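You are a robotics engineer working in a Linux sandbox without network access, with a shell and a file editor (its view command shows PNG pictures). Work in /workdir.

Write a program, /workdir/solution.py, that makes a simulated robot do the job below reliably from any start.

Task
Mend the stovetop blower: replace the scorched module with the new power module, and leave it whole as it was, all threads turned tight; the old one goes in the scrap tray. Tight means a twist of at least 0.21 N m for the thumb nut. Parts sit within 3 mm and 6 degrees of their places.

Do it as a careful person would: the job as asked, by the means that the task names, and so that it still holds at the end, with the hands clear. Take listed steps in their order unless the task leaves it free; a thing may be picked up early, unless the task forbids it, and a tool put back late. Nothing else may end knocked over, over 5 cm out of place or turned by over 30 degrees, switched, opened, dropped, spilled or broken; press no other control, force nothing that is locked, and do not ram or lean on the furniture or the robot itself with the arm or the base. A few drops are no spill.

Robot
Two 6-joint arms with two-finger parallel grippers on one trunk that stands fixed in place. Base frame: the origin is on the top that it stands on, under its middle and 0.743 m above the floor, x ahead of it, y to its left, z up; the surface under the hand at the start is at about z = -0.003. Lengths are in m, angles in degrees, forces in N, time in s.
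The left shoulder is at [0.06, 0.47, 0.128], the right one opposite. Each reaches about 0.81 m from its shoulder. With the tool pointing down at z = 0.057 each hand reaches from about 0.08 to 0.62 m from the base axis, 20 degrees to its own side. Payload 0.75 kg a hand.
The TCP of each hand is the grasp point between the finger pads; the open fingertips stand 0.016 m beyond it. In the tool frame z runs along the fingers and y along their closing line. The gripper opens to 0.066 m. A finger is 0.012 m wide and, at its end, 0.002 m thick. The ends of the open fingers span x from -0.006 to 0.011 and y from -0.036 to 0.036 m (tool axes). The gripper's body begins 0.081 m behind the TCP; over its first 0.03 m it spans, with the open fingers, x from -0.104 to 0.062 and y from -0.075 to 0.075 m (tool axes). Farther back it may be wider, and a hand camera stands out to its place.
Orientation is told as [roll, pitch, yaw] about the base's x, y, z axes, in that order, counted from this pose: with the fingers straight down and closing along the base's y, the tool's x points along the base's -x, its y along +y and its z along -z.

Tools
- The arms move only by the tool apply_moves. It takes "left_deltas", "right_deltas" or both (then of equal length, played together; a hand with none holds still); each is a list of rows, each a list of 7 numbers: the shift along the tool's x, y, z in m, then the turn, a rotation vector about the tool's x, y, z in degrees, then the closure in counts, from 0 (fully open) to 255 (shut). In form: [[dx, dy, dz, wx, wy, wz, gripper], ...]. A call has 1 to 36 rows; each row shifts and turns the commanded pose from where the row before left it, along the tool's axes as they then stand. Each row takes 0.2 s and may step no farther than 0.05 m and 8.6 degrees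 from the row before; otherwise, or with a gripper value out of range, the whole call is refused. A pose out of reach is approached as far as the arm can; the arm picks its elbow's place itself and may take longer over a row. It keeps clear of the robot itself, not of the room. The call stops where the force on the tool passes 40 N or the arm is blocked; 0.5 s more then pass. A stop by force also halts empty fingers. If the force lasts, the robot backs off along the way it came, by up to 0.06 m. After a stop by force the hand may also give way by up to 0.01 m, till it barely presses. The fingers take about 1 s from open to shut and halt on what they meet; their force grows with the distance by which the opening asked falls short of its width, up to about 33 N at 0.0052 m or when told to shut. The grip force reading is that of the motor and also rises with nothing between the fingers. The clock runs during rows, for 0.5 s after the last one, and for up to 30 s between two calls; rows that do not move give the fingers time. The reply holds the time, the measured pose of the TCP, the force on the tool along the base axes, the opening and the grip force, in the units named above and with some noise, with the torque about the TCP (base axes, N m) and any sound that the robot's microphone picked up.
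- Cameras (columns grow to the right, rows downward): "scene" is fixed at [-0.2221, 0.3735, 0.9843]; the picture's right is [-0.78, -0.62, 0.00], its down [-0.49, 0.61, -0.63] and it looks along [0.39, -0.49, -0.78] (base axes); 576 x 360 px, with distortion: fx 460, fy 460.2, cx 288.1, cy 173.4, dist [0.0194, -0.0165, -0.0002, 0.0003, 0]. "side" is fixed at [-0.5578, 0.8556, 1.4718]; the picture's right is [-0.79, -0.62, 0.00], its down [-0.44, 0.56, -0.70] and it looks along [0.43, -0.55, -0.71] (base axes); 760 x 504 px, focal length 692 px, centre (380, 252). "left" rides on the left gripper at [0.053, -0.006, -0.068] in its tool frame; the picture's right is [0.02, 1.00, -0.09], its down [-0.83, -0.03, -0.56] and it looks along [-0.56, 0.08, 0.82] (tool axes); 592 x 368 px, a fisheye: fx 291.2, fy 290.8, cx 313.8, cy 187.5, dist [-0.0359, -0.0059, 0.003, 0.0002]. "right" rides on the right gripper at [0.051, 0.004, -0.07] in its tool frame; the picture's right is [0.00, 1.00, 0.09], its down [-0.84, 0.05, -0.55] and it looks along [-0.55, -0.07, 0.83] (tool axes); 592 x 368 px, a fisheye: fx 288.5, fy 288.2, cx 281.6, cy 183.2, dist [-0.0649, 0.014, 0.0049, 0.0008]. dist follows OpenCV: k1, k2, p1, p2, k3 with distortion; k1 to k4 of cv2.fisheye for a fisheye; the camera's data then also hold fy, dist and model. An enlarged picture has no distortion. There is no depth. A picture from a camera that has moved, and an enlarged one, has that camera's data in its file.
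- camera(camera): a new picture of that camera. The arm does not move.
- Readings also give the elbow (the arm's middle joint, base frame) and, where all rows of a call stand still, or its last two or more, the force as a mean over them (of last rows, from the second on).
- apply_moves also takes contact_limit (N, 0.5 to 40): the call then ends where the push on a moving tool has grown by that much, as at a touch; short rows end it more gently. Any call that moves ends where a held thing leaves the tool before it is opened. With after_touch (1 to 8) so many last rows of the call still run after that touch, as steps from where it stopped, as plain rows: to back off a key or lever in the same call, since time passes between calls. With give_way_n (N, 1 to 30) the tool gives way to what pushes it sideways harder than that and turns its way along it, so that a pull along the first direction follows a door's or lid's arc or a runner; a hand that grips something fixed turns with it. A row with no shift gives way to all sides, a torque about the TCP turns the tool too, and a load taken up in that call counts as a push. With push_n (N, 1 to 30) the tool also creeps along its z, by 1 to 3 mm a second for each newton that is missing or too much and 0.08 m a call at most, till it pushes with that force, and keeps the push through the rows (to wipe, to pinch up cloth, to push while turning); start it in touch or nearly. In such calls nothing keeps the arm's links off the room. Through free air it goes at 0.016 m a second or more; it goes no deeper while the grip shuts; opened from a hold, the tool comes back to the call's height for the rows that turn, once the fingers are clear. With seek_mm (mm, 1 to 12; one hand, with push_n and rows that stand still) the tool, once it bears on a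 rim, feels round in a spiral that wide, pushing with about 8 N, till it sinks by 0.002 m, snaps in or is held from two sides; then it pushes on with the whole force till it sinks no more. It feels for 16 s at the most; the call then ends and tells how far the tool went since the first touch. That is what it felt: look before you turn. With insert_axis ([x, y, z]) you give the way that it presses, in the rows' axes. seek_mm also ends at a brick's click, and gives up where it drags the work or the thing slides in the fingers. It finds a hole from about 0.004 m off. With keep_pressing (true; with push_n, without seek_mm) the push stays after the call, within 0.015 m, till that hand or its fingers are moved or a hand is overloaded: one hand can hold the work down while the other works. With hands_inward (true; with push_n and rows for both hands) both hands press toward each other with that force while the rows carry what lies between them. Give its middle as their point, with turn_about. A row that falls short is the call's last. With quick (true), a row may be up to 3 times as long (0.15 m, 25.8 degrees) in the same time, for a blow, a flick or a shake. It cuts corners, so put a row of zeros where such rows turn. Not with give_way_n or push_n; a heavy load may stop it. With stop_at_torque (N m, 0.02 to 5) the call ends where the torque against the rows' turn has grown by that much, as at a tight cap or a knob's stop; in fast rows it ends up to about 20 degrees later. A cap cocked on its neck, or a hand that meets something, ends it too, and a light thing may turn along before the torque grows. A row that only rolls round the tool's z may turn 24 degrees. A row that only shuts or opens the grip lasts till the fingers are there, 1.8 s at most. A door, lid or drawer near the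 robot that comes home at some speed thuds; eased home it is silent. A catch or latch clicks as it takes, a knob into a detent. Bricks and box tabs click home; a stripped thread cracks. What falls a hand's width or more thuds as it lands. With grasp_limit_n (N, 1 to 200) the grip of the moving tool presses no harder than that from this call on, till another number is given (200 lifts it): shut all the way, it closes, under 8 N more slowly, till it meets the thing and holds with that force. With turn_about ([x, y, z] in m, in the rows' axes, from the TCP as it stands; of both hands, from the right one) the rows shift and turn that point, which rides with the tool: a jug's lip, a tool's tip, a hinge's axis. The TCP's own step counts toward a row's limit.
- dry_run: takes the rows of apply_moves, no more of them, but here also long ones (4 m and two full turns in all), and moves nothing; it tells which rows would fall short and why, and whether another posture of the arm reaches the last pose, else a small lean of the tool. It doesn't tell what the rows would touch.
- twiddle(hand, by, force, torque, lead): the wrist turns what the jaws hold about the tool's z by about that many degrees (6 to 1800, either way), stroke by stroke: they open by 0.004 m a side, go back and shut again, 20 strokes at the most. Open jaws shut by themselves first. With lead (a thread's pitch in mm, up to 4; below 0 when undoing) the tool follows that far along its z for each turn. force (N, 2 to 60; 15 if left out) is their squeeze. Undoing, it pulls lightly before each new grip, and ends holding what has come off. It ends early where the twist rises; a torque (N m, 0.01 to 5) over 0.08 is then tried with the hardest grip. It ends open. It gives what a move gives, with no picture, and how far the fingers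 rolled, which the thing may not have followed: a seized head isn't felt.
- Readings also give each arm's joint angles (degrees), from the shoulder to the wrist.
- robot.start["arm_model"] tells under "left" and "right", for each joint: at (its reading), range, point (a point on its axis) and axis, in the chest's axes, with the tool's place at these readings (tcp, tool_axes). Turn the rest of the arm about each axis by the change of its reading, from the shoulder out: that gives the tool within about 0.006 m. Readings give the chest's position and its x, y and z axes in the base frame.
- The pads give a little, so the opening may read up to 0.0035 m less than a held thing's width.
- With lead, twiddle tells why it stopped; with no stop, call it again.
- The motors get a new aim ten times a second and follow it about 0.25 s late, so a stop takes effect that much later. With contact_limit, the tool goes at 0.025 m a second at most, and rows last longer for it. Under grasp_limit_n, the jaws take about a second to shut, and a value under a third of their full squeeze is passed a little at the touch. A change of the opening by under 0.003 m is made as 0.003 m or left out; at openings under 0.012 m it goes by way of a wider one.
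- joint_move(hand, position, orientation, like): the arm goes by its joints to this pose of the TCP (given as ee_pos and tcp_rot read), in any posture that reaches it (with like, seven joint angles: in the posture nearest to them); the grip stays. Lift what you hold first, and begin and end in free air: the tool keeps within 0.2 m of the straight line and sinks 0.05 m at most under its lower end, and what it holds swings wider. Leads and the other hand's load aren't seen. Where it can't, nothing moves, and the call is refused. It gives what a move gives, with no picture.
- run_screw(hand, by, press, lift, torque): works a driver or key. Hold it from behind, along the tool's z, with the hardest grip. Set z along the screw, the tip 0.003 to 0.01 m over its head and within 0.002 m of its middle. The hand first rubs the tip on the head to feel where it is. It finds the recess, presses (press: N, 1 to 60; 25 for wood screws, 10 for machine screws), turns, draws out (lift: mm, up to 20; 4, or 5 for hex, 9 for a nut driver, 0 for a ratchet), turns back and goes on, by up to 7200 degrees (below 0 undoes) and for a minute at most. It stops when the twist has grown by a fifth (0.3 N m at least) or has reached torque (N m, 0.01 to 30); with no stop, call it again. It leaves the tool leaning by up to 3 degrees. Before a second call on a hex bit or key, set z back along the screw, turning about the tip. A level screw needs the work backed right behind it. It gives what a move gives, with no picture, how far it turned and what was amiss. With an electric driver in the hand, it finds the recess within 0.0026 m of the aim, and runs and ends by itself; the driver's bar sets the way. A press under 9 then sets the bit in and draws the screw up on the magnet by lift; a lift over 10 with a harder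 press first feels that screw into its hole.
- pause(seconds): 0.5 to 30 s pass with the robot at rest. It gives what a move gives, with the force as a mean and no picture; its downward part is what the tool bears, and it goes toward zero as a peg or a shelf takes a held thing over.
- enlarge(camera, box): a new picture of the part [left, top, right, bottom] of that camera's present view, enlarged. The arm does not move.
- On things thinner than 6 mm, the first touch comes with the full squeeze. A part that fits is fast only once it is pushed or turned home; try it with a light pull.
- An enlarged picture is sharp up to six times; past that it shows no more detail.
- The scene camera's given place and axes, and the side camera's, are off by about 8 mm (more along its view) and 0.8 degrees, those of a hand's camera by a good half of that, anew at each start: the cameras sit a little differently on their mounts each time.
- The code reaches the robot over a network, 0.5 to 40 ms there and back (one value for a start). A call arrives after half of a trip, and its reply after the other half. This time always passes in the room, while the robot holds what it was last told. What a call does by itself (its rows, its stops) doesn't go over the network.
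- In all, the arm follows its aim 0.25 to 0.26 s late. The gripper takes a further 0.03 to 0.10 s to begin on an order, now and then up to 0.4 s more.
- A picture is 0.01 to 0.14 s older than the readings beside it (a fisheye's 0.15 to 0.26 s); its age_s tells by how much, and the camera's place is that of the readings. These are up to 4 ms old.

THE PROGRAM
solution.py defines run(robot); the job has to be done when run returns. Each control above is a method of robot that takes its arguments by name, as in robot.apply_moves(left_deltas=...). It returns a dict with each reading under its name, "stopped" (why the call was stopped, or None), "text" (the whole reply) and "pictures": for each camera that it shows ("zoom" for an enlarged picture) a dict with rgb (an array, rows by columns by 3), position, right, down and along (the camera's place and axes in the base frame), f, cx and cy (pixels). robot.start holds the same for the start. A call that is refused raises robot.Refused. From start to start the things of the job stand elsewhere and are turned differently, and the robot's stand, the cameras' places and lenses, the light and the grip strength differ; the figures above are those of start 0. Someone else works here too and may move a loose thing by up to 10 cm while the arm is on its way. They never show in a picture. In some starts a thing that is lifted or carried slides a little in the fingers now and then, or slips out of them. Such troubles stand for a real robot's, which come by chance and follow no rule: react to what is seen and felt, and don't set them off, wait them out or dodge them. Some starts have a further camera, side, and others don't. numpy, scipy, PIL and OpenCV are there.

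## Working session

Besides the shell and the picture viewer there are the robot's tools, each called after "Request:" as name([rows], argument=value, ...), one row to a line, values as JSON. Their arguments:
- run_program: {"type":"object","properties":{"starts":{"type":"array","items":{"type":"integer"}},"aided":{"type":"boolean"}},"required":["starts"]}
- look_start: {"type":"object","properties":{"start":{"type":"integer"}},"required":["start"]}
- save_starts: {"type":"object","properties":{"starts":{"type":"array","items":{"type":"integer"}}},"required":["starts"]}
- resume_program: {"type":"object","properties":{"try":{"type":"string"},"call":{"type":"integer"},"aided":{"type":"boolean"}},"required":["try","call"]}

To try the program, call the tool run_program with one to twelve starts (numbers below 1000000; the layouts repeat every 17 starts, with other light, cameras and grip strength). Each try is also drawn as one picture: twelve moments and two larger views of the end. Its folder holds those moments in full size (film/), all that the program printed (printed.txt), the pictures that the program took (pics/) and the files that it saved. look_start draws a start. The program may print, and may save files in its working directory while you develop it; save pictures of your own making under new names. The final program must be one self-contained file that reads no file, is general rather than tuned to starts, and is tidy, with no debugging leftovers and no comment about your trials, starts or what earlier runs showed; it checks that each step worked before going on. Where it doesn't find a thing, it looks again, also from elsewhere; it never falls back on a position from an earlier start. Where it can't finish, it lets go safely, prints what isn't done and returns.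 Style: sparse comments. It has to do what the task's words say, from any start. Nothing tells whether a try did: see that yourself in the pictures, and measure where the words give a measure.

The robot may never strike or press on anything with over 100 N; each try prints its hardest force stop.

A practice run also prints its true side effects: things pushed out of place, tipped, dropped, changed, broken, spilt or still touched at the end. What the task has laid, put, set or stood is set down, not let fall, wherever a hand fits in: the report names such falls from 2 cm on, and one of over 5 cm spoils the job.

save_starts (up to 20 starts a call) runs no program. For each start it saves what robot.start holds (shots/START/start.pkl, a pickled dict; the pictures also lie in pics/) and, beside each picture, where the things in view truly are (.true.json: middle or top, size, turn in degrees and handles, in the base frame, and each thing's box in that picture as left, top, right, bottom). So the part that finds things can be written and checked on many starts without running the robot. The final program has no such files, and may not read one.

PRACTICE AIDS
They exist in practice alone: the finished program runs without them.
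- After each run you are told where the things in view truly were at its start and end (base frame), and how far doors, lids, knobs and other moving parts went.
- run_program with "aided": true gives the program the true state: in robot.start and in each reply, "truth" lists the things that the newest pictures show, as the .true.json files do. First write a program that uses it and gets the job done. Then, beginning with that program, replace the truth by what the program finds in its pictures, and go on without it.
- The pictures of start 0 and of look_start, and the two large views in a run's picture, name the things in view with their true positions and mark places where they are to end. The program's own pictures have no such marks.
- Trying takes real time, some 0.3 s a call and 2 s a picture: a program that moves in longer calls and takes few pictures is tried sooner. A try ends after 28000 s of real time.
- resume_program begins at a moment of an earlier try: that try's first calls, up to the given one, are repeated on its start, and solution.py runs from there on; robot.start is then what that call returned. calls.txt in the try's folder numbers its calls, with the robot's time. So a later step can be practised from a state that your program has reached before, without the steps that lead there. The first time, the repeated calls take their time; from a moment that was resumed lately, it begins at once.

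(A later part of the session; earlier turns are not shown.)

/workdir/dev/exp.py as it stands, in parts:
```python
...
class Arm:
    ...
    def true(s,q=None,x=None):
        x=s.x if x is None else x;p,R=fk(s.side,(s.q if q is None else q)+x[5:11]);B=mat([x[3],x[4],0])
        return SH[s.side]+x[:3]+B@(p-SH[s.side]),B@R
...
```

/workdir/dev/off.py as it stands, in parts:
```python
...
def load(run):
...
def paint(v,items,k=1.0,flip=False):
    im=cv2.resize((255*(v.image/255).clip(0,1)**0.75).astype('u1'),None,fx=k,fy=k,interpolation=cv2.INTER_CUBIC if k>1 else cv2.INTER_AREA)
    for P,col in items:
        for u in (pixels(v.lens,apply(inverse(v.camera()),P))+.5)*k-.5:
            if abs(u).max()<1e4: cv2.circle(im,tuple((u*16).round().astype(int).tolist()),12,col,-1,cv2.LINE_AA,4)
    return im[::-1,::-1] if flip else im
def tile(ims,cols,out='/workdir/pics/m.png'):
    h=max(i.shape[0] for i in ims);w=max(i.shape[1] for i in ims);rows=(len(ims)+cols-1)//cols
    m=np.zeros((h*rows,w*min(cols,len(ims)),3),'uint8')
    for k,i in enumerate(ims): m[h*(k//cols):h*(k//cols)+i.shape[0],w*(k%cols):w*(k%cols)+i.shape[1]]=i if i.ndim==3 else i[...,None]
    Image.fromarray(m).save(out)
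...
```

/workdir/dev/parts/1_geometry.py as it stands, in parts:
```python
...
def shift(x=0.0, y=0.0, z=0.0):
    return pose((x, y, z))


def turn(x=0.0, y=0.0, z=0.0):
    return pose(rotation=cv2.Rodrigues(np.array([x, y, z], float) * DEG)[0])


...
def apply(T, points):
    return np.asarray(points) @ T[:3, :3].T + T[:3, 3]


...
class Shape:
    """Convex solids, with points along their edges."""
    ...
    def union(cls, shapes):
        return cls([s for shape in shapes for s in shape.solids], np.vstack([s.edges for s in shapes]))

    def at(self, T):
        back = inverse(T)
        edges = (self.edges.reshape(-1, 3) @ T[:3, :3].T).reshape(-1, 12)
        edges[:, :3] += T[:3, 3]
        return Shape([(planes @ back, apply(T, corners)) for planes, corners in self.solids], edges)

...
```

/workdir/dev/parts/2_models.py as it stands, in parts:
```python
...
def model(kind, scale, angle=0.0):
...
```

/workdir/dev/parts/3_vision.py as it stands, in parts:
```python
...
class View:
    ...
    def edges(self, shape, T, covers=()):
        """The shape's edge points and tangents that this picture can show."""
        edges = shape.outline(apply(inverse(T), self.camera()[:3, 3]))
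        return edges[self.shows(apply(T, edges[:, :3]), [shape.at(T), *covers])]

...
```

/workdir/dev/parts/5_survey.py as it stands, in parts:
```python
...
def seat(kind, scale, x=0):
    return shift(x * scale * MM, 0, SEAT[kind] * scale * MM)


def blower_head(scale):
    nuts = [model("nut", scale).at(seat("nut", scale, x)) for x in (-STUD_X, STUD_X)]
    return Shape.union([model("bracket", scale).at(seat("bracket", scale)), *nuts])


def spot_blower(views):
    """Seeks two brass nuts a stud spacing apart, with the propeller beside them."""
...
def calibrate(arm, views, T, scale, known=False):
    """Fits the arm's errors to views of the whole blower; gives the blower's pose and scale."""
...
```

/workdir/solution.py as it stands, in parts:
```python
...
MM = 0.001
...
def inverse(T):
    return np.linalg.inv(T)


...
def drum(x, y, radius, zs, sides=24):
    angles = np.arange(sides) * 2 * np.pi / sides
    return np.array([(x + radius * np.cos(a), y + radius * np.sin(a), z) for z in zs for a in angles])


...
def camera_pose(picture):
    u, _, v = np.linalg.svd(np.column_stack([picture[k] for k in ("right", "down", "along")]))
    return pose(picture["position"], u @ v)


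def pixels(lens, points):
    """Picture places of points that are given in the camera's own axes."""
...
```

```bash
cd /workdir && cat dev/parts/5_*.py dev/debug0.py dev/off.py
```

```text
# ---------------------------------------------------------------- finding things

def seat(kind, scale, x=0):
    return shift(x * scale * MM, 0, SEAT[kind] * scale * MM)


def blower_head(scale):
    nuts = [model("nut", scale).at(seat("nut", scale, x)) for x in (-STUD_X, STUD_X)]
    return Shape.union([model("bracket", scale).at(seat("bracket", scale)), *nuts])


def spot_blower(views):
    """Seeks two brass nuts a stud spacing apart, with the propeller beside them."""
    nut, head, results = model("nut", 1), blower_head(1), []
    blades = apply(seat("bracket", 1), [solid.mean(0) * MM for solid in propeller(0)])
    for view in views:
        eye = view.camera()[:3, 3]
        found = view.match(nut, [shift(*eye[:2], 0.14)], 0.2, colour="brass", keep=8)
        tops = [T[:3, 3] + [0, 0, 0.015] for score, T in found if score > 0.08]
        for a, b in itertools.permutations(tops, 2):
            if 0.08 < length(a - b) < 0.125:
                middle = eye + ((a + b) / 2 - eye) * 2 * STUD_X * MM / length(a - b)
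                guess = pose(middle) @ turn(z=heading(a - b)) @ shift(z=-0.159)
                for score, T in view.match(head, [guess], 0.006, keep=1):
                    colours = sample(view.image, pixels(view.lens, apply(inverse(view.camera()) @ T, blades))[None])
                    results.append((score * tint("brass", colours).mean(), pose([*(a + b)[:2] / 2, -0.005], T[:3, :3])))
    return best_of(results)


def spot_leaflet(views, table, covers):
    """The leaflet's stand as a wedge over the printed, tinted patch ahead."""
    total = count = 0
    for view in views:
        image, grid = view.plan(np.array([0.25, 0, table]), 360, 0.002)
        level = np.log(cv2.medianBlur(image, 3) + 15)
        busy = (cv2.morphologyEx(level.mean(-1), cv2.MORPH_GRADIENT, np.ones((5, 5))) * 2 - 0.3).clip(0, 1)
        warm = level[..., 0] - level[..., 1:].mean(-1)
        paper, grid = cv2.blur(busy + (warm * 10).clip(-1, 1) * (abs(warm) < 0.3), (5, 5))[::5, ::5], grid[::5, ::5]
        shown = view.shows(grid.reshape(-1, 3), covers).reshape(paper.shape)
        shown &= (abs(grid[..., 0] - 0.37) < 0.18) & (abs(grid[..., 1]) < 0.56)
        total, count = total + paper * shown, count + shown
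    paper = total / np.maximum(count, 1)
    paper = ((paper - np.percentile(paper[count > 0], 30) - 0.25).clip(-0.25, 0.3) * (count > 0)).astype("f4")
    y, x = np.mgrid[-35:36, -35:36]
    results = []
    for yaw in range(-45, 46, 3):
        depth, width, _ = apply(turn(z=-yaw), np.stack([x, y, 0 * x], -1)).transpose(2, 0, 1)
        inside = np.clip(depth + 0.5, 0, 1) * np.clip(21 + 0.15 * depth - abs(width), 0, 1)
        stencil = ((inside - 0.3) * (abs(depth - 4) < 10) * (abs(width) < 28)).astype("f4")
        _, top, _, (column, row) = cv2.minMaxLoc(cv2.filter2D(paper, -1, stencil, borderType=cv2.BORDER_CONSTANT))
        results.append((top, pose(grid[row, column]) @ turn(z=yaw)))
    wedge = np.vstack([block((-20, 230), (-250, 250), (0, 10)), block((160, 230), (-250, 250), [290])])
    return Shape.build([wedge], spacing=10).at(best_of(results)[1])


def calibrate(arm, views, T, scale, known=False):
    """Fits the arm's errors to views of the whole blower; gives the blower's pose and scale."""
    nut, head = model("nut", scale), blower_head(scale)
    seats = [seat("nut", scale, x) for x in (-STUD_X, STUD_X)]
    stack = [model(kind, scale).at(seat(kind, scale)) for kind in ("foot", "module", "copper", "sink", "bracket")]
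    body, crown = Shape.union(stack), [0, 0, 15 * scale * MM]
    spread = np.r_[ERROR_SPREAD, np.array([0.03, 0.03, 0.006, 10, 0.05]) * (0.001 if known else 1), MM, MM]

    def blower(values):
        return nudge(T, [*values[17:20], 0, 0, values[20]]) @ np.diag([1 + values[21]] * 3 + [1])

    def placed(values, k=None):
        return blower(values) if k is None else blower(values) @ raised(seats[k], values[22 + k])

    def seen(view, k=None):
        return lambda values: inverse(view.camera(values)) @ placed(values, k)

    def misses(values):
        return np.array([pixels(view.lens, apply(relative(values), point)) - place
                         for view, relative, point, place in marks])

    marks = []
    for view in views:
        guesses = [raised(T @ turn(z=yaw), z) for yaw in (-7, 0, 7) for z in (-0.016, 0, 0.016)]
        for _, rough in view.match(head, guesses, 0.055, keep=1):
            covers = [stack[-1].at(rough)]
            for k in (0, 1):
                score, N = best_of([refine([view], nut, N, [0.003, 0.003, 0.008, 1, 1, 0.01], covers)
                                    for _, N in view.match(nut, [rough @ seats[k]], 0.01, covers, keep=1)])
                if score > 0.45:
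                    marks.append((view, seen(view, k), crown, pixels(view.lens, apply(inverse(view.camera()) @ N, crown))))
    if len(marks) < len(views):
        raise Trouble("the blower isn't seen clearly")
    values = np.zeros(len(spread))
    for softness in (200, 20, 5, 2, 2):
        trust = 1 / np.hypot(1, length(misses(values)) / softness)[:, None]
        values = spread * least_squares(lambda u: np.r_[(misses(u * spread) * trust).ravel(), u], values / spread).x
    note("marks", length(misses(values)).round(1))
    arm.errors, arm.doubt = values[:17], 2 * MM
    nuts = [nut.at(placed(values, k)) for k in (0, 1)]
    sightings = [(view, view.edges(body, placed(values), nuts), seen(view)) for view in views]
    sightings += [(view, view.edges(nut, placed(values, k), [body.at(placed(values))]), seen(view, k))
                  for view in views for k in (0, 1)]
    values = adjust(sightings, spread, (6, 5, 4, 3, 3, 3), values)
    note("calibrated", np.median(length(misses(values))).round(2), (values / spread).round(1))
    arm.errors = values[:17]
    return nudge(T, [*values[17:20], 0, 0, values[20]]), scale * (1 + values[21])


import pickle
def note(*a): print(*a)
PICS=[]
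_init=View.__init__
def _rec(self,arm,picture):
    _init(self,arm,picture);PICS.append(dict(picture,q=np.radians(arm.q),gap=arm.gap,cam=arm.side,tag=TAG,truth=None))
View.__init__=_rec
TOUR=((0,0,0,.29),(50,25,15,.29),(100,5,-15,.29),(150,20,0,.31),(60,30,-20,.33),(0,35,0,.29),(-60,10,-20,.29),(-100,25,20,.32),(-150,10,0,.29),(-30,5,20,.29))
def run(robot):
    global TAG
    arms=[Arm(robot,k) for k in('left','right')];V=[];TAG='survey'
    def to(a,T):
        q=a.joints(T);n=int(max(3,abs(q-a.q)[:5].max()/4,abs(q-a.q)[5]/12));a.follow([a.q+(q-a.q)*(1-np.cos(np.pi*k/n))/2 for k in range(1,n+1)])
    home=lambda a:shift(.25,.4*a.sign,.36)@DOWN
    for a in arms: a.jump(a.joints(home(a)))
    for a in arms:
        TAG='survey'
        for x,y,z in((.13,.29,.36),(.08,.14,.36),(.2,.14,.35),(.3,.2,.34)):
            to(a,shift(x,y*a.sign,z)@turn(y=10)@DOWN);V.append(a.glance())
        TAG='fingers'
        for g in(.03,OPEN): a.jaws(g);a.zoom(apply(a.here()@PAD,[(0,-g/2,0),(0,g/2,0)]),0.025)
        to(a,home(a))
    sc,T=spot_blower(V);print(sc,offset(np.eye(4),T).round(3));a=arms[int(T[1,3]<0)];C=[];TAG='calib'
    for spin,out,side,z in TOUR:
        P=a.viewpoint(T[:3,3]+[0,0,.14],z,spin,out,side)
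        if P is not None: to(a,P);C.append(a.zoom(apply(T,[(0,0,.14)]),0.095))
    pickle.dump(PICS,open('pics.pkl','wb'))
    T,s=calibrate(a,C,T,1);print(s,offset(np.eye(4),T).round(3),a.lag.round(2).tolist())
import glob,pickle,sys,time
from PIL import Image
for f in sorted(glob.glob('/workdir/dev/parts/[1-8]*.py')): exec(compile(open(f).read(),f,'exec'))
np.set_printoptions(suppress=True,linewidth=200)
def load(run):
    d=sorted(glob.glob('/workdir/runs/'+run))[-1];P=pickle.load(open(d+'/pics.pkl','rb'));A={k:Kinematics(k) for k in('left','right')};V=[];T={}
    for k,a in A.items():
        s=[p['rgb'][:150].reshape(-1,3) for p in P if p['cam']==k and p['tag']=='survey']
        a.white=np.ones(3,'f4')
        if s: s=np.vstack(s).astype('f4');s=s[s.mean(1)>np.median(s.mean(1))];a.white=np.median(s/s.mean(1)[:,None],0)
    for p in P:
        for t in p['truth'] or []: T[t['name']]=t
        if p['cam'] in A:
            a=A[p['cam']];a.q=np.degrees(p['q']);a.gap=p['gap'];v=View(a,p);v.tag=p['tag'];v.truth={t['name']:t for t in p['truth'] or []};V.append(v)
    return A,V,T
def tpose(t,z=None): return shift(*t['centre'][:2],t['foot_top_z'][0] if z is None else z)@turn(z=t['yaw'])
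def paint(v,items,k=1.0,flip=False):
    im=cv2.resize((255*(v.image/255).clip(0,1)**0.75).astype('u1'),None,fx=k,fy=k,interpolation=cv2.INTER_CUBIC if k>1 else cv2.INTER_AREA)
    for P,col in items:
        for u in (pixels(v.lens,apply(inverse(v.camera()),P))+.5)*k-.5:
            if abs(u).max()<1e4: cv2.circle(im,tuple((u*16).round().astype(int).tolist()),12,col,-1,cv2.LINE_AA,4)
    return im[::-1,::-1] if flip else im
def tile(ims,cols,out='/workdir/pics/m.png'):
    h=max(i.shape[0] for i in ims);w=max(i.shape[1] for i in ims);rows=(len(ims)+cols-1)//cols
    m=np.zeros((h*rows,w*min(cols,len(ims)),3),'uint8')
    for k,i in enumerate(ims): m[h*(k//cols):h*(k//cols)+i.shape[0],w*(k%cols):w*(k%cols)+i.shape[1]]=i if i.ndim==3 else i[...,None]
    Image.fromarray(m).save(out)
RUNS=[d.split('/')[-1] for d in sorted(glob.glob('/workdir/runs/023_*'))]
def note(*a): pass
```

View /workdir/start0/pics/000_side.png

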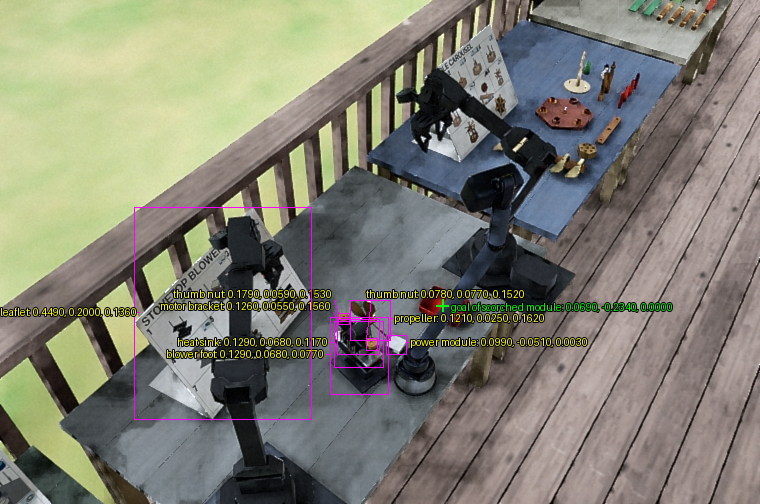

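```bash
cd /workdir && cat show_truth.py mont.py && python3 show_truth.py 0 3 && cat dev/exp.py dev/dims.py && cat shots/0/pics/*scene.true.json | head -c 2500; ls runs/023_start34 runs/023_start34/pics | head -30
```

```text
import json,glob,pickle,sys
for s in map(int,sys.argv[1:]):
    th={}
    for f in sorted(glob.glob(f'shots/{s}/pics/*.true.json')):
        for t in json.load(open(f))['things']:
            th[(t['name'],tuple(t.get('centre',t.get('top'))))]=t
    st=pickle.load(open(f'shots/{s}/start.pkl','rb'))
    print('==',s,list(st['pictures']),st['left_ee_pos'],st['right_ee_pos'],st['pictures']['scene']['position'])
    for k in sorted(th):
        t=th[k]
        if k[0] in('heat sink','motor bracket'):continue
        print('  ',k[0],k[1],t['size'],t['yaw'],t.get('tilt'),t.get('foot_top_z'))
import sys
from PIL import Image
def mont(files,out,cols=3,scale=1.0):
    ims=[Image.open(f).convert('RGB') for f in files]
    ims=[i.resize((int(i.width*scale),int(i.height*scale)),Image.LANCZOS) for i in ims]
    w=max(i.width for i in ims);h=max(i.height for i in ims)
    rows=(len(ims)+cols-1)//cols
    m=Image.new('RGB',(w*min(cols,len(ims)),h*rows))
    for k,i in enumerate(ims): m.paste(i,(w*(k%cols),h*(k//cols)))
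    m.save(out)
if __name__=='__main__':
    mont(sys.argv[3:],'pics/m.png',int(sys.argv[1]),float(sys.argv[2]))
== 0 ['scene', 'right', 'left', 'side'] [0.28, 0.2175, 0.3221] [0.3002, -0.47, 0.3261] [-0.2221  0.3735  0.9843]
   blower foot (0.129, 0.068, 0.077) [0.128, 0.086, 0.161] -10.0 0 [-0.003, 0.157]
   leaflet (0.449, 0.2, 0.136) [0.441, 0.202, 0.279] -81.0 0 [-0.003, 0.275]
   power module (0.099, -0.051, 0.003) [0.041, 0.041, 0.012] -172.0 0 [-0.003, 0.009]
   propeller (0.121, 0.025, 0.162) [0.144, 0.144, 0.026] -10.0 90 [0.09, 0.234]
   scorched module (0.129, 0.068, 0.083) [0.041, 0.041, 0.012] -10.0 0 [0.077, 0.089]
   scrap (0.069, -0.234, 0.0) [0.116, 0.089] 6.0 None None
   thumb nut (0.078, 0.077, 0.152) [0.027, 0.027, 0.015] -10.0 0 [0.144, 0.16]
   thumb nut (0.179, 0.059, 0.153) [0.027, 0.027, 0.015] 65.0 0 [0.146, 0.161]
== 3 ['scene', 'right', 'left', 'side'] [0.3193, 0.271, 0.2943] [0.3005, -0.47, 0.3255] [-0.1165 -0.5573  1.0652]
   blower foot (0.248, 0.117, 0.078) [0.133, 0.09, 0.168] -110.0 0 [-0.006, 0.162]
   copper plate (0.248, 0.117, 0.095) [0.129, 0.043, 0.009] -110.0 0 [0.09, 0.099]
   leaflet (0.466, 0.385, 0.132) [0.437, 0.2, 0.276] -84.0 0 [-0.006, 0.27]
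   power module (0.112, 0.013, 0.0) [0.043, 0.043, 0.013] 177.0 0 [-0.006, 0.007]
   propeller (0.205, 0.133, 0.167) [0.15, 0.15, 0.027] -110.0 90 [0.091, 0.242]
   scorched module (0.248, 0.117, 0.084) [0.043, 0.043, 0.013] -110.0 0 [0.078, 0.091]
   scrap (0.051, -0.173, -0.002) [0.116, 0.09] -88.0 None None
   thumb nut (0.229, 0.067, 0.156) [0.028, 0.028, 0.016] -110.0 0 [0.148, 0.165]
   thumb nut (0.266, 0.168, 0.157) [0.028, 0.028, 0.016] 0.0 0 [0.149, 0.165]
import numpy as np, pickle, cv2, os, sys
sys.path.insert(0,'/workdir/dev')
from geo import *
from scipy.optimize import least_squares
exec(open('/workdir/dev/kin.py').read());exec(open('/workdir/dev/nut0.py').read())
DOWN=np.diag([-1.,1.,-1.])
def rot_of(rpy): return Rot.from_euler('xyz',rpy,degrees=True).as_matrix()@DOWN
def rpy_of(R): return Rot.from_matrix(R@DOWN).as_euler('xyz',degrees=True)
SIG=np.r_[[0.012]*3,np.radians([0.3,0.3]),np.radians([2.5,1,1,1.5,1.5,3]),[0.005]*3,np.radians([0.4]*3)]
class Arm:
    def __init__(s,robot,side,ck=None):
        s.robot=robot;s.side=side;s.x=np.zeros(17);s.grip=0;s.log=[];s.pics=[];s.n=0
        s.lag=np.radians([[-.1,0,0,-.1,-.25,-.1],[.1,1.5,.7,.1,.25,.1]])
        s.take(robot.start,0);s.cp,s.cR=fk(side,s.q)
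        if ck: s.__dict__.update(pickle.load(open(ck,'rb')))
    def save(s,name=None):
        pickle.dump({k:getattr(s,k) for k in('x','grip','cp','cR','lag','n')},open(f'ck{s.n}.pkl','wb'));print('checkpoint',s.n)
        pickle.dump(s.log,open('log.pkl','wb'));pickle.dump(s.pics,open('pics.pkl','wb'))
    def take(s,r,c=1):
        s.r=r;k=s.side;s.n+=c
        s.q=ik(k,np.array(r[k+'_ee_pos']),rot_of(r[k+'_tcp_rot']));s.F=np.array(r[k+'_force']);s.gap=r[k+'_finger_gap'];return r
    def true(s,q=None,x=None):
        x=s.x if x is None else x;p,R=fk(s.side,(s.q if q is None else q)+x[5:11]);B=mat([x[3],x[4],0])
        return SH[s.side]+x[:3]+B@(p-SH[s.side]),B@R
    def inv(s,p,R):
        x=s.x;B=mat([x[3],x[4],0]);q=ik(s.side,SH[s.side]+B.T@(np.array(p)-SH[s.side]-x[:3]),B.T@R)
        return None if q is None else q-x[5:11]
    def jm(s,q):
        p,R=fk(s.side,q);l=np.degrees(q*SIGN[s.side]);p=p.round(4);o=rpy_of(R).round(1)
        s.take(s.robot.joint_move(hand=s.side,position=p.tolist(),orientation=o.tolist(),like=[l[0],l[1],0,*l[2:]]));s.cp=p;s.cR=rot_of(o)
    def row(s,q):
        p,R=fk(s.side,q);d=(s.cR.T@(p-s.cp)).round(4);w=np.degrees(rv(s.cR.T@R)).round(1)
        s.cp=s.cp+s.cR@d;s.cR=s.cR@mat(np.radians(w));return [*map(float,d),*map(float,w),s.grip]
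    def play(s,rows,**kw):
        for i in range(0,len(rows),36):
            q=s.q;r=s.take(s.robot.apply_moves(**{s.side+'_deltas':rows[i:i+36]},**kw))
            s.log.append((q,s.q,ik(s.side,s.cp,s.cR),s.F));s.note(r)
            if r['stopped']:break
        return r
    def note(s,r):
        ex=[l for l in r['text'].split('\n') if not l.startswith(('clock','left_','right_','chest','left joints','right joints'))]
        if ex or r['stopped']: print('   !',s.n,r['stopped'],ex)
    def go(s,p,R=None,step=0.02,**kw):
        p0,R0=s.true();R=R0 if R is None else R;p=np.array(p);w=rv(R0.T@R);n=int(max(2,np.ceil(np.linalg.norm(p-p0)/step),np.ceil(np.linalg.norm(w)/0.1)))
        rows=[];last=s.q;c=ik(s.side,s.cp,s.cR)
        for t in np.arange(1,n+1)/n:
            q=s.inv(p0+t*(p-p0),R0@mat(w*t));mv=abs(q-last)>0.002
            c=np.where(mv,q-np.where(q>last,s.lag[0],s.lag[1]),c);last=np.where(mv,q,last);rows.append(s.row(c))
        q0=s.q;r=s.play(rows+[s.row(c)],**kw)
        if not r['stopped']:
            for k,m in enumerate((q-q0>0.002,q-q0<-0.002)): s.lag[k]+=0.5*m*np.clip(s.q-c-s.lag[k],-0.01,0.01)
        return r
    def settle(s,p,R,tol=0.0006,n=6,step=0.02):
        for i in range(n):
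            s.go(p,R,step);e=s.true()[0]-p
            if np.linalg.norm(e*[1,1,0.5])<tol:break
        print('settle',s.n,i+1,(e*1000).round(1),np.degrees(rv(s.true()[1]@R.T)).round(1),'F',s.F)
    def jaws(s,gap,force=200):
        s.grip=int(np.clip(round(255*(1-gap/0.066)),0,255));s.play([[0]*6+[s.grip]]*3,grasp_limit_n=force);print('jaws',s.grip,s.gap,s.r[s.side+'_gripper_force'])
    def snap(s,box=(150,30,440,250),tag='',cam=None):
        r=s.robot.enlarge(camera=cam or s.side,box=list(box));s.n+=1;p=dict(r['pictures']['zoom']);p['q']=s.q;p['tag']=tag;p['x']=s.x.copy();p['gap']=s.gap;p['truth']=r.get('truth');p['cam']=cam or s.side
        if not cam:
            tp,R=fk(s.side,s.q);p['pc']=R.T@(p['position']-tp);p['Rc']=R.T@camR(p);p['pose']=s.cam(p)
        s.pics.append(p);return p
    def far(s,X,r=0.12,cam='scene'):
        p=pickle.load(open(f'/workdir/shots/{START}/start.pkl','rb'))['pictures'][cam];u=proj(p,X);k=r*p['f']/np.linalg.norm(X-p['position']);h,w=p['rgb'].shape[:2]
        q=s.snap([int(max(0,u[0]-k)),int(max(0,u[1]-k)),int(min(w,u[0]+k)),int(min(h,u[1]+k))],cam=cam)
        print(' | '.join(f"{t['name'][:4]} {' '.join(str(round(v*1000)) for v in t['centre'])} y{t['yaw']:.0f} t{t['tilt']}"+(f" h{t['foot_top_z'][1]-t['foot_top_z'][0]:.3f}" if t['name']=='propeller' else '') for t in q['truth'] if t['name'] not in('scrap','scrap tray','leaflet')))
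    def cam(s,pic,x=None):
        x=s.x if x is None else x;p,R=s.true(pic['q'],x);return p+R@(pic['pc']+x[11:14]),R@mat(x[14:17])@pic['Rc']
START=int(os.getcwd().split('start')[-1].split('_')[0]) if 'start' in os.getcwd() else 0
def see(a,c):
    p=a.snap();f=nuts(p,*a.cam(p),c,0.03);print('seen',f[0][0],f[0][1]);return f[0][1]
def gp(n,R,dz): return np.array(n)-R[:,0]*0.0026+[0,0,dz]
def spin(a,degs):
    c0=ik(a.side,a.cp,a.cR);tip=lambda q:(lambda p,R:p+R@[0.0026,0,0.015])(*fk(a.side,q))[:2];t0=tip(c0);rows=[]
    for d in degs:
        c=c0.copy();c[5]+=np.radians(d)
        for _ in range(2):
            J=np.array([(tip(c+1e-4*np.eye(6)[j])-tip(c))/1e-4 for j in(0,4)]).T;c[[0,4]]+=np.linalg.solve(J,t0-tip(c))
        rows.append(a.row(c))
    return rows
def gr(a,g,n=1): a.grip=g;return [[0]*6+[g]]*n
from off import *
D=[]
for run in RUNS:
    A,V,_=load(run);sc,T=spot_blower([v for v in V if v.tag=='survey']);C=[v for v in V if v.tag=='calib'];T,s=calibrate(C[0].arm,C,T,1);D.append((C,T,s,V))
def fit(name,kind,sel):
    S=[]
    sh=model(kind,1).at(seat(kind,1));sub=Shape([sh.solids[i] for i in sel],sh.edges)
    on=np.min([(sh.edges[:,:3]@p[:,:3].T+p[:,3]).max(1) for p,_ in sub.solids],0)<2e-5;sub.edges=sh.edges[on];c=sub.corners();mid=(c.min(0)+c.max(0))/2;half=np.ptp(c,axis=0)/2
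    whole=Shape.union([model(k,1).at(seat(k,1)) for k in('foot','module','copper','sink')]+[blower_head(1)])
    for C,T,s,_ in D:
        Ts=T@np.diag([s,s,s,1]);cov=[whole.at(Ts)]
        for v in C: S.append((v,v.edges(sub,Ts,cov),lambda u,B=inverse(v.camera())@Ts:B@pose(mid+u[:3])@np.diag([*(1+u[3:]/half),1])@pose(-mid)))
    u=adjust(S,[.001]*6,(6,4,3,3,3));print(name,'was',(np.c_[mid-half,mid+half].ravel()*1e3).round(1),'fit',(np.c_[mid+u[:3]-half-u[3:],mid+u[:3]+half+u[3:]].ravel()*1e3).round(1))
if __name__=='__main__':
  for a in(('base','foot',[0]),('top','foot',[1]),('copper','copper',[0]),('sinkbase','sink',[0]),('fins','sink',range(1,10)),('tubes','sink',[10,11]),('plate','bracket',[0]),('motor','bracket',[1]),('blades','bracket',[2,3,4,5]),('hub','bracket',[6])): fit(*a)
  ims=[]
  for C,T,s,V in D[:3]:
    for v in V:
        if v.tag=='fingers' and v.arm is C[0].arm:
            F=fingers(v.gap).at(v.tool());ims.append(paint(v,[(F.outline(v.camera()[:3,3])[:,:3],(0,255,0))]))
  tile(ims,3)
{"time_s": 0.0, "things": [{"name": "blower foot", "centre": [0.129, 0.068, 0.077], "size": [0.128, 0.086, 0.161], "yaw": -10.0, "tilt": 0, "foot_top_z": [-0.003, 0.157], "box": [223, 236, 287, 320]}, {"name": "power module", "centre": [0.099, -0.051, 0.003], "size": [0.041, 0.041, 0.012], "yaw": -172.0, "tilt": 0, "foot_top_z": [-0.003, 0.009], "box": [286, 247, 309, 269]}, {"name": "heat sink", "centre": [0.129, 0.068, 0.117], "size": [0.128, 0.051, 0.039], "yaw": -10.0, "tilt": 0, "foot_top_z": [0.097, 0.136], "box": [224, 240, 281, 297]}, {"name": "motor bracket", "centre": [0.126, 0.055, 0.156], "size": [0.123, 0.04, 0.06], "yaw": -10.0, "tilt": 90, "foot_top_z": [0.136, 0.176], "box": [226, 237, 276, 284]}, {"name": "propeller", "centre": [0.121, 0.025, 0.162], "size":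 [0.144, 0.144, 0.026], "yaw": -10.0, "tilt": 90, "foot_top_z": [0.09, 0.234], "box": [242, 217, 288, 267]}, {"name": "thumb nut", "centre": [0.078, 0.077, 0.152], "size": [0.027, 0.027, 0.015], "yaw": -10.0, "tilt": 0, "foot_top_z": [0.144, 0.16], "box": [259, 265, 272, 279]}, {"name": "thumb nut", "centre": [0.179, 0.059, 0.153], "size": [0.027, 0.027, 0.015], "yaw": 65.0, "tilt": 0, "foot_top_z": [0.146, 0.161], "box": [228, 231, 241, 244]}, {"name": "scorched module", "centre": [0.129, 0.068, 0.083], "size": [0.041, 0.041, 0.012], "yaw": -10.0, "tilt": 0, "foot_top_z": [0.077, 0.089]}, {"name": "scrap", "top": [0.069, -0.234, 0.0], "size": [0.116, 0.089], "yaw": 6.0}, {"name": "leaflet", "centre": [0.449, 0.2, 0.136], "size": [0.441, 0.202, 0.279], "yaw": -81.0, "tilt": 0, "foot_top_z": [-0.003, 0.275], "box": [-14, 103, 206, 351]}]}runs/023_start34:
calls.txt
film
film.png
pics
pics.pkl
printed.txt
solution.py

runs/023_start34/pics:
000_left.json
000_left.png
000_right.json
000_right.png
000_scene.json
000_scene.png
000_side.json
000_side.png
005_left.json
005_left.png
007_left.json
007_left.png
009_left.json
009_left.png
012_left.json
012_left.png
014_zoom.json
014_zoom.png
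016_zoom.json
016_zoom.png
```

```bash
cd /workdir/dev && cat > lay.py <<'E'
import json,glob,numpy as np
LAY={}
for s in range(17):
    th={}
    for f in sorted(glob.glob(f'/workdir/shots/{s}/pics/*.true.json')):
        for t in json.load(open(f))['things']: th[t['name']]=t
    LAY[s]=th
if __name__=='__main__':
  for s,th in LAY.items():
    f=lambda n:(lambda t:'%5d %5d %4d'%(*(np.array(t.get('centre',t.get('top'))[:2])*1000),t['yaw']))(th[n]) if n in th else '      ?        '
    print('%2d'%s,'blower',f('blower foot'),'s%.2f'%(th['blower foot']['size'][0]/.124),'| mod',f('power module'),'| tray',f('scrap'),th['scrap']['size'],'| leaf',f('leaflet'))
E
python3 lay.py; cat > t.py <<'E'
from off import *
A,V,_=load('023_start34');sc,T=spot_blower([v for v in V if v.tag=='survey']);C=[v for v in V if v.tag=='calib'];t=time.time();T,s=calibrate(C[0].arm,C,T,1);print(time.time()-t)
whole=Shape.union([model(k,s).at(seat(k,s)) for k in('foot','module','copper','sink')]+[blower_head(s)])
tile([paint(v,[(apply(T,v.edges(whole,T)[::2,:3]),(0,255,0))],0.85) for v in C[:6]],3)
E
python3 t.py
```

```text
 0 blower   129    68  -10 s1.03 | mod    99   -51 -172 | tray    69  -234    6 [0.116, 0.089] | leaf   449   200  -81
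 1 blower   257  -101  -91 s1.06 | mod   273    95  111 | tray   218  -299  -89 [0.124, 0.087] | leaf   481   306  -78
 2 blower   135   -53  -68 s1.08 | mod   151    73 -180 | tray   136  -288  -87 [0.119, 0.092] | leaf   446   212  -99
 3 blower   248   117 -110 s1.07 | mod   112    13  177 | tray    51  -173  -88 [0.116, 0.09] | leaf   466   385  -84
 4 blower   185   -64  -92 s1.04 | mod    -4  -181 -175 | tray   191  -242 -104 [0.116, 0.092] | leaf   386   395 -106
 5 blower   200   204 -121 s1.03 | mod    98  -159 -124 | tray   155   -21  -62 [0.124, 0.087] | leaf   447   245  -97
 6 blower   285    29  -86 s0.98 | mod    80    72    7 | tray   147  -274  -79 [0.115, 0.091] | leaf   462   165  -95
 7 blower   199   185 -107 s0.98 | mod   172    -8  -82 | tray   223  -110  130 [0.119, 0.089] | leaf   398   236  -94
 8 blower   132     2  -72 s0.99 | mod    40  -147 -155 | tray   220  -119   24 [0.118, 0.089] | leaf   362   297  -78
 9 blower   136   -13 -100 s1.04 | mod    43  -113 -159 | tray   222  -257  -89 [0.119, 0.09] | leaf   326   369  -76
10 blower   131    97  -32 s0.93 | mod   106  -274  159 | tray   254  -130  128 [0.119, 0.094] | leaf   421   205 -103
11 blower   154  -141 -108 s0.93 | mod   111    12   51 | tray    23  -307 -163 [0.121, 0.087] | leaf   460   161  -97
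12 blower    92  -126 -137 s0.94 | mod   207   -93 -137 | tray   237  -335  -92 [0.117, 0.093] | leaf   390   294  -91
13 blower   171    98 -125 s1.04 | mod   202   -31  -21 | tray   204  -233  -91 [0.12, 0.088] | leaf   339   446  -83
14 blower    83   171 -122 s0.94 | mod   204   -13 -113 | tray   158  -248  -89 [0.117, 0.091] | leaf   382   276  -96
15 blower   163   -10  -66 s0.93 | mod   177   148  120 | tray   196  -244  -96 [0.117, 0.09] | leaf   394   283  -91
16 blower   161    17 -108 s0.94 | mod   199   189  -54 | tray    90  -226  -23 [0.121, 0.087] | leaf   446   290  -86
3.2821273803710938
```

View /workdir/pics/m.png

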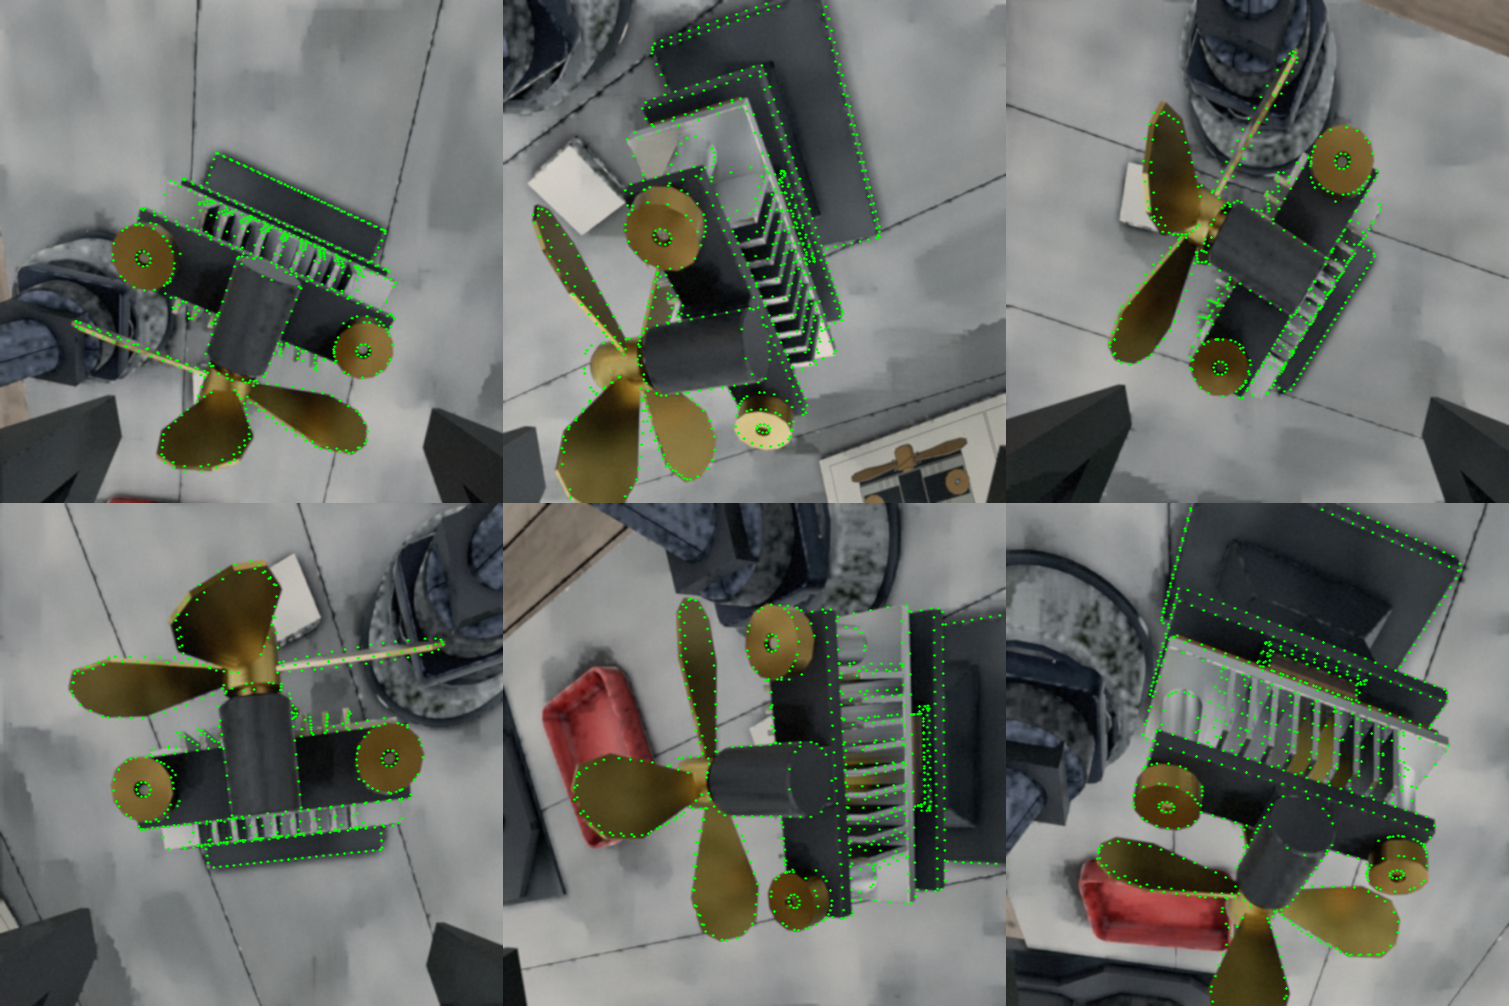

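```bash
cd /workdir/dev && cat ../runs/017_start3/solution.py | head -50; cat > t.py <<'E'
from off import *
ims=[]
P=np.vstack([drum(0,0,r,[z],40) for r,z in((60,0),(45,100),(45,200),(45,300),(45,400))])*MM
for s in (0,3,8):
    st=pickle.load(open(f'/workdir/shots/{s}/start.pkl','rb'))
    for c in('scene',):
        p=st['pictures'][c];u=pixels(p,apply(inverse(camera_pose(p)),P));im=cv2.resize((255*(p['rgb']/255)**.6).astype('u1'),None,fx=3,fy=3,interpolation=cv2.INTER_CUBIC)
        for x in u: cv2.circle(im,tuple((x*3).astype(int).tolist()),1,(0,255,0),-1)
        m=(u.mean(0)*3).astype(int);m=np.clip(m,250,np.array(im.shape[1::-1])-250);ims.append(im[m[1]-250:m[1]+250,m[0]-250:m[0]+250])
A,V,_=load('023_start34');sc,T=spot_blower([v for v in V if v.tag=='survey']);C=[v for v in V if v.tag=='calib'];T,s=calibrate(C[0].arm,C,T,1)
ims+=[paint(v,[(P+T[:3,3]-[.129,.068,0],(0,255,0))],0.85) for v in V[:3]]
tile(ims,3)
E
python3 t.py
```

```text
exec(open('/workdir/dev/exp.py').read())
def run(robot):
    a=Arm(robot,'left','/workdir/runs/016_start3/ck217.pkl');s=1.072
    Rp=rz(90)@mat([np.radians(-41.2),0,0]);e=np.array([0.03,0.2,-0.006]);g2=e+Rp@(np.array([0,-8,157])-[0,15,136])*s/1000;R=Rp@rot_of([0,0,-90]);tp=g2-R@[0.0026,0,0.0168]
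    print(np.degrees(a.q),np.degrees(a.inv(tp,R)))
    a.jm(a.inv([0.1,0.15,0.26],rot_of([0,0,-100])))
    a.go(tp+[0,0,0.15],R);a.settle(tp+[0,0,0.015],R,n=3);a.go(tp-[0,0,0.001],R,0.002);a.jaws(0.045);a.go(tp-0.08*R[:,2],R);a.snap();a.far(e,0.12);a.go([0.1,0.15,0.28],rot_of([0,0,-100]));a.save()
    T={t['name']:t for t in a.pics[-1]['truth']};f=T['blower foot'];Rb=rz(f['yaw']);o=np.r_[f['centre'][:2],-0.006];W=lambda *v:o+Rb@np.array(v)*s/1000
    R=rot_of([0,0,f['yaw']]);g=W(0,0,99.5);a.jm(a.inv(gp(g,R,0.14),R));a.snap();a.settle(gp(g,R,0.07),R,n=3);a.jaws(0.066);a.snap();a.settle(gp(g,R,0.0168),R,n=4);a.snap();a.save();a.jaws(0);a.far(g,0.1)
    for dz in (0.02,0.05,0.075):
        a.go(gp(g,R,0.0168+dz),R,0.004);print(a.true()[0]-gp(g,R,0.0168),a.F);a.snap((130,0,460,300));a.far(g,0.1)
    a.save()
    t=np.array([0.3,-0.03,-0.0045]);t=np.array([0.16,0.23,-0.0045]);R=rot_of([0,0,-90]);a.go(gp(t,R,0.22),R);a.settle(gp(t,R,0.03),R,n=2);a.go(gp(t,R,0.016),R,0.003);a.jaws(0.066);a.go(gp(t,R,0.08),R);a.snap();a.go(gp(t,R,0.25),R);a.far(t);a.save()
    R=rot_of([0,0,f['yaw']]);g=W(0,0,90.5);a.go(gp(g,R,0.14),R);a.snap();a.settle(gp(g,R,0.05),R,n=2);a.snap();a.settle(gp(g,R,0.0168),R,n=4);a.snap();a.save();a.jaws(0);a.far(g,0.1)
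    for dz in (0.02,0.05,0.085):
        a.go(gp(g,R,0.0168+dz),R,0.004);print(a.true()[0]-gp(g,R,0.0168),a.F);a.snap((130,0,460,300));a.far(g,0.1)
    a.save()
```

View /workdir/pics/m.png

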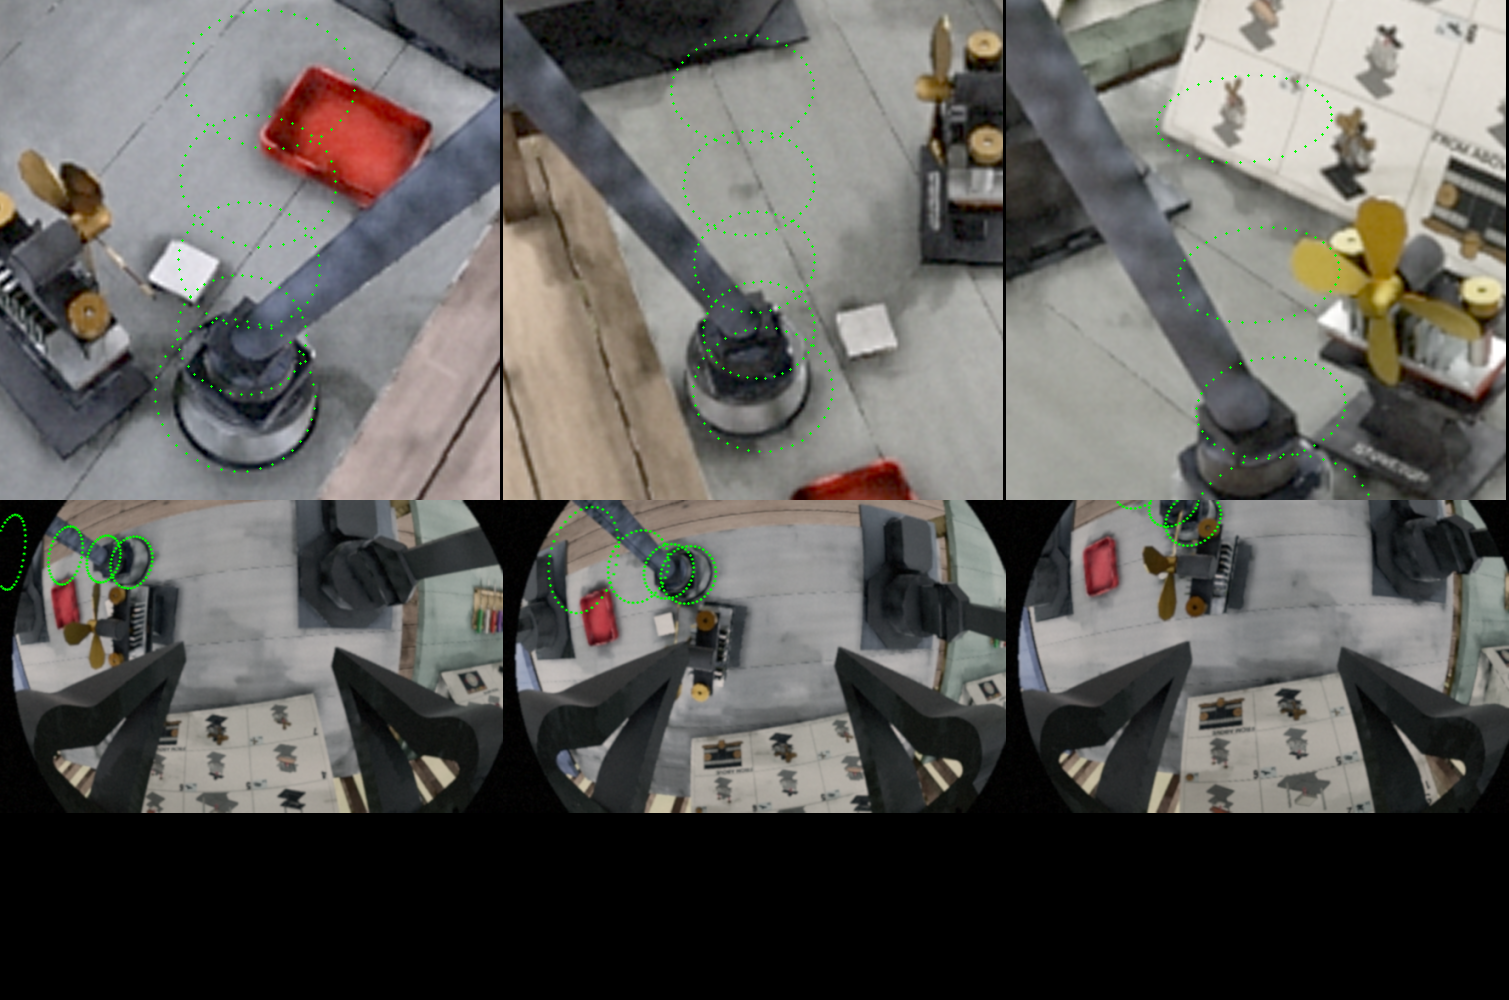

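```bash
cd /workdir/dev && cat > t.py <<'E'
from off import *
ims=[]
P=np.vstack([drum(0,0,r,[z],40) for r,z in((52,0),(50,25),(40,70),(30,110))]+[apply(shift(z=100)@turn(y=-45),drum(0,0,18,(50,100,150,200,250),20))])*MM
for s in (0,3,8,5,11,14):
    st=pickle.load(open(f'/workdir/shots/{s}/start.pkl','rb'))
    for c in('scene',):
        p=st['pictures'][c];u=pixels(p,apply(inverse(camera_pose(p)),P));im=cv2.resize((255*(p['rgb']/255)**.6).astype('u1'),None,fx=2.5,fy=2.5,interpolation=cv2.INTER_CUBIC)
        for x in u: cv2.circle(im,tuple((x*2.5).astype(int).tolist()),1,(0,255,0),-1)
        m=(u.mean(0)*2.5).astype(int);m=np.clip(m,170,np.array(im.shape[1::-1])-170);ims.append(im[m[1]-170:m[1]+170,m[0]-170:m[0]+170])
tile(ims,3)
E
python3 t.py
```

```text
(no output)
```

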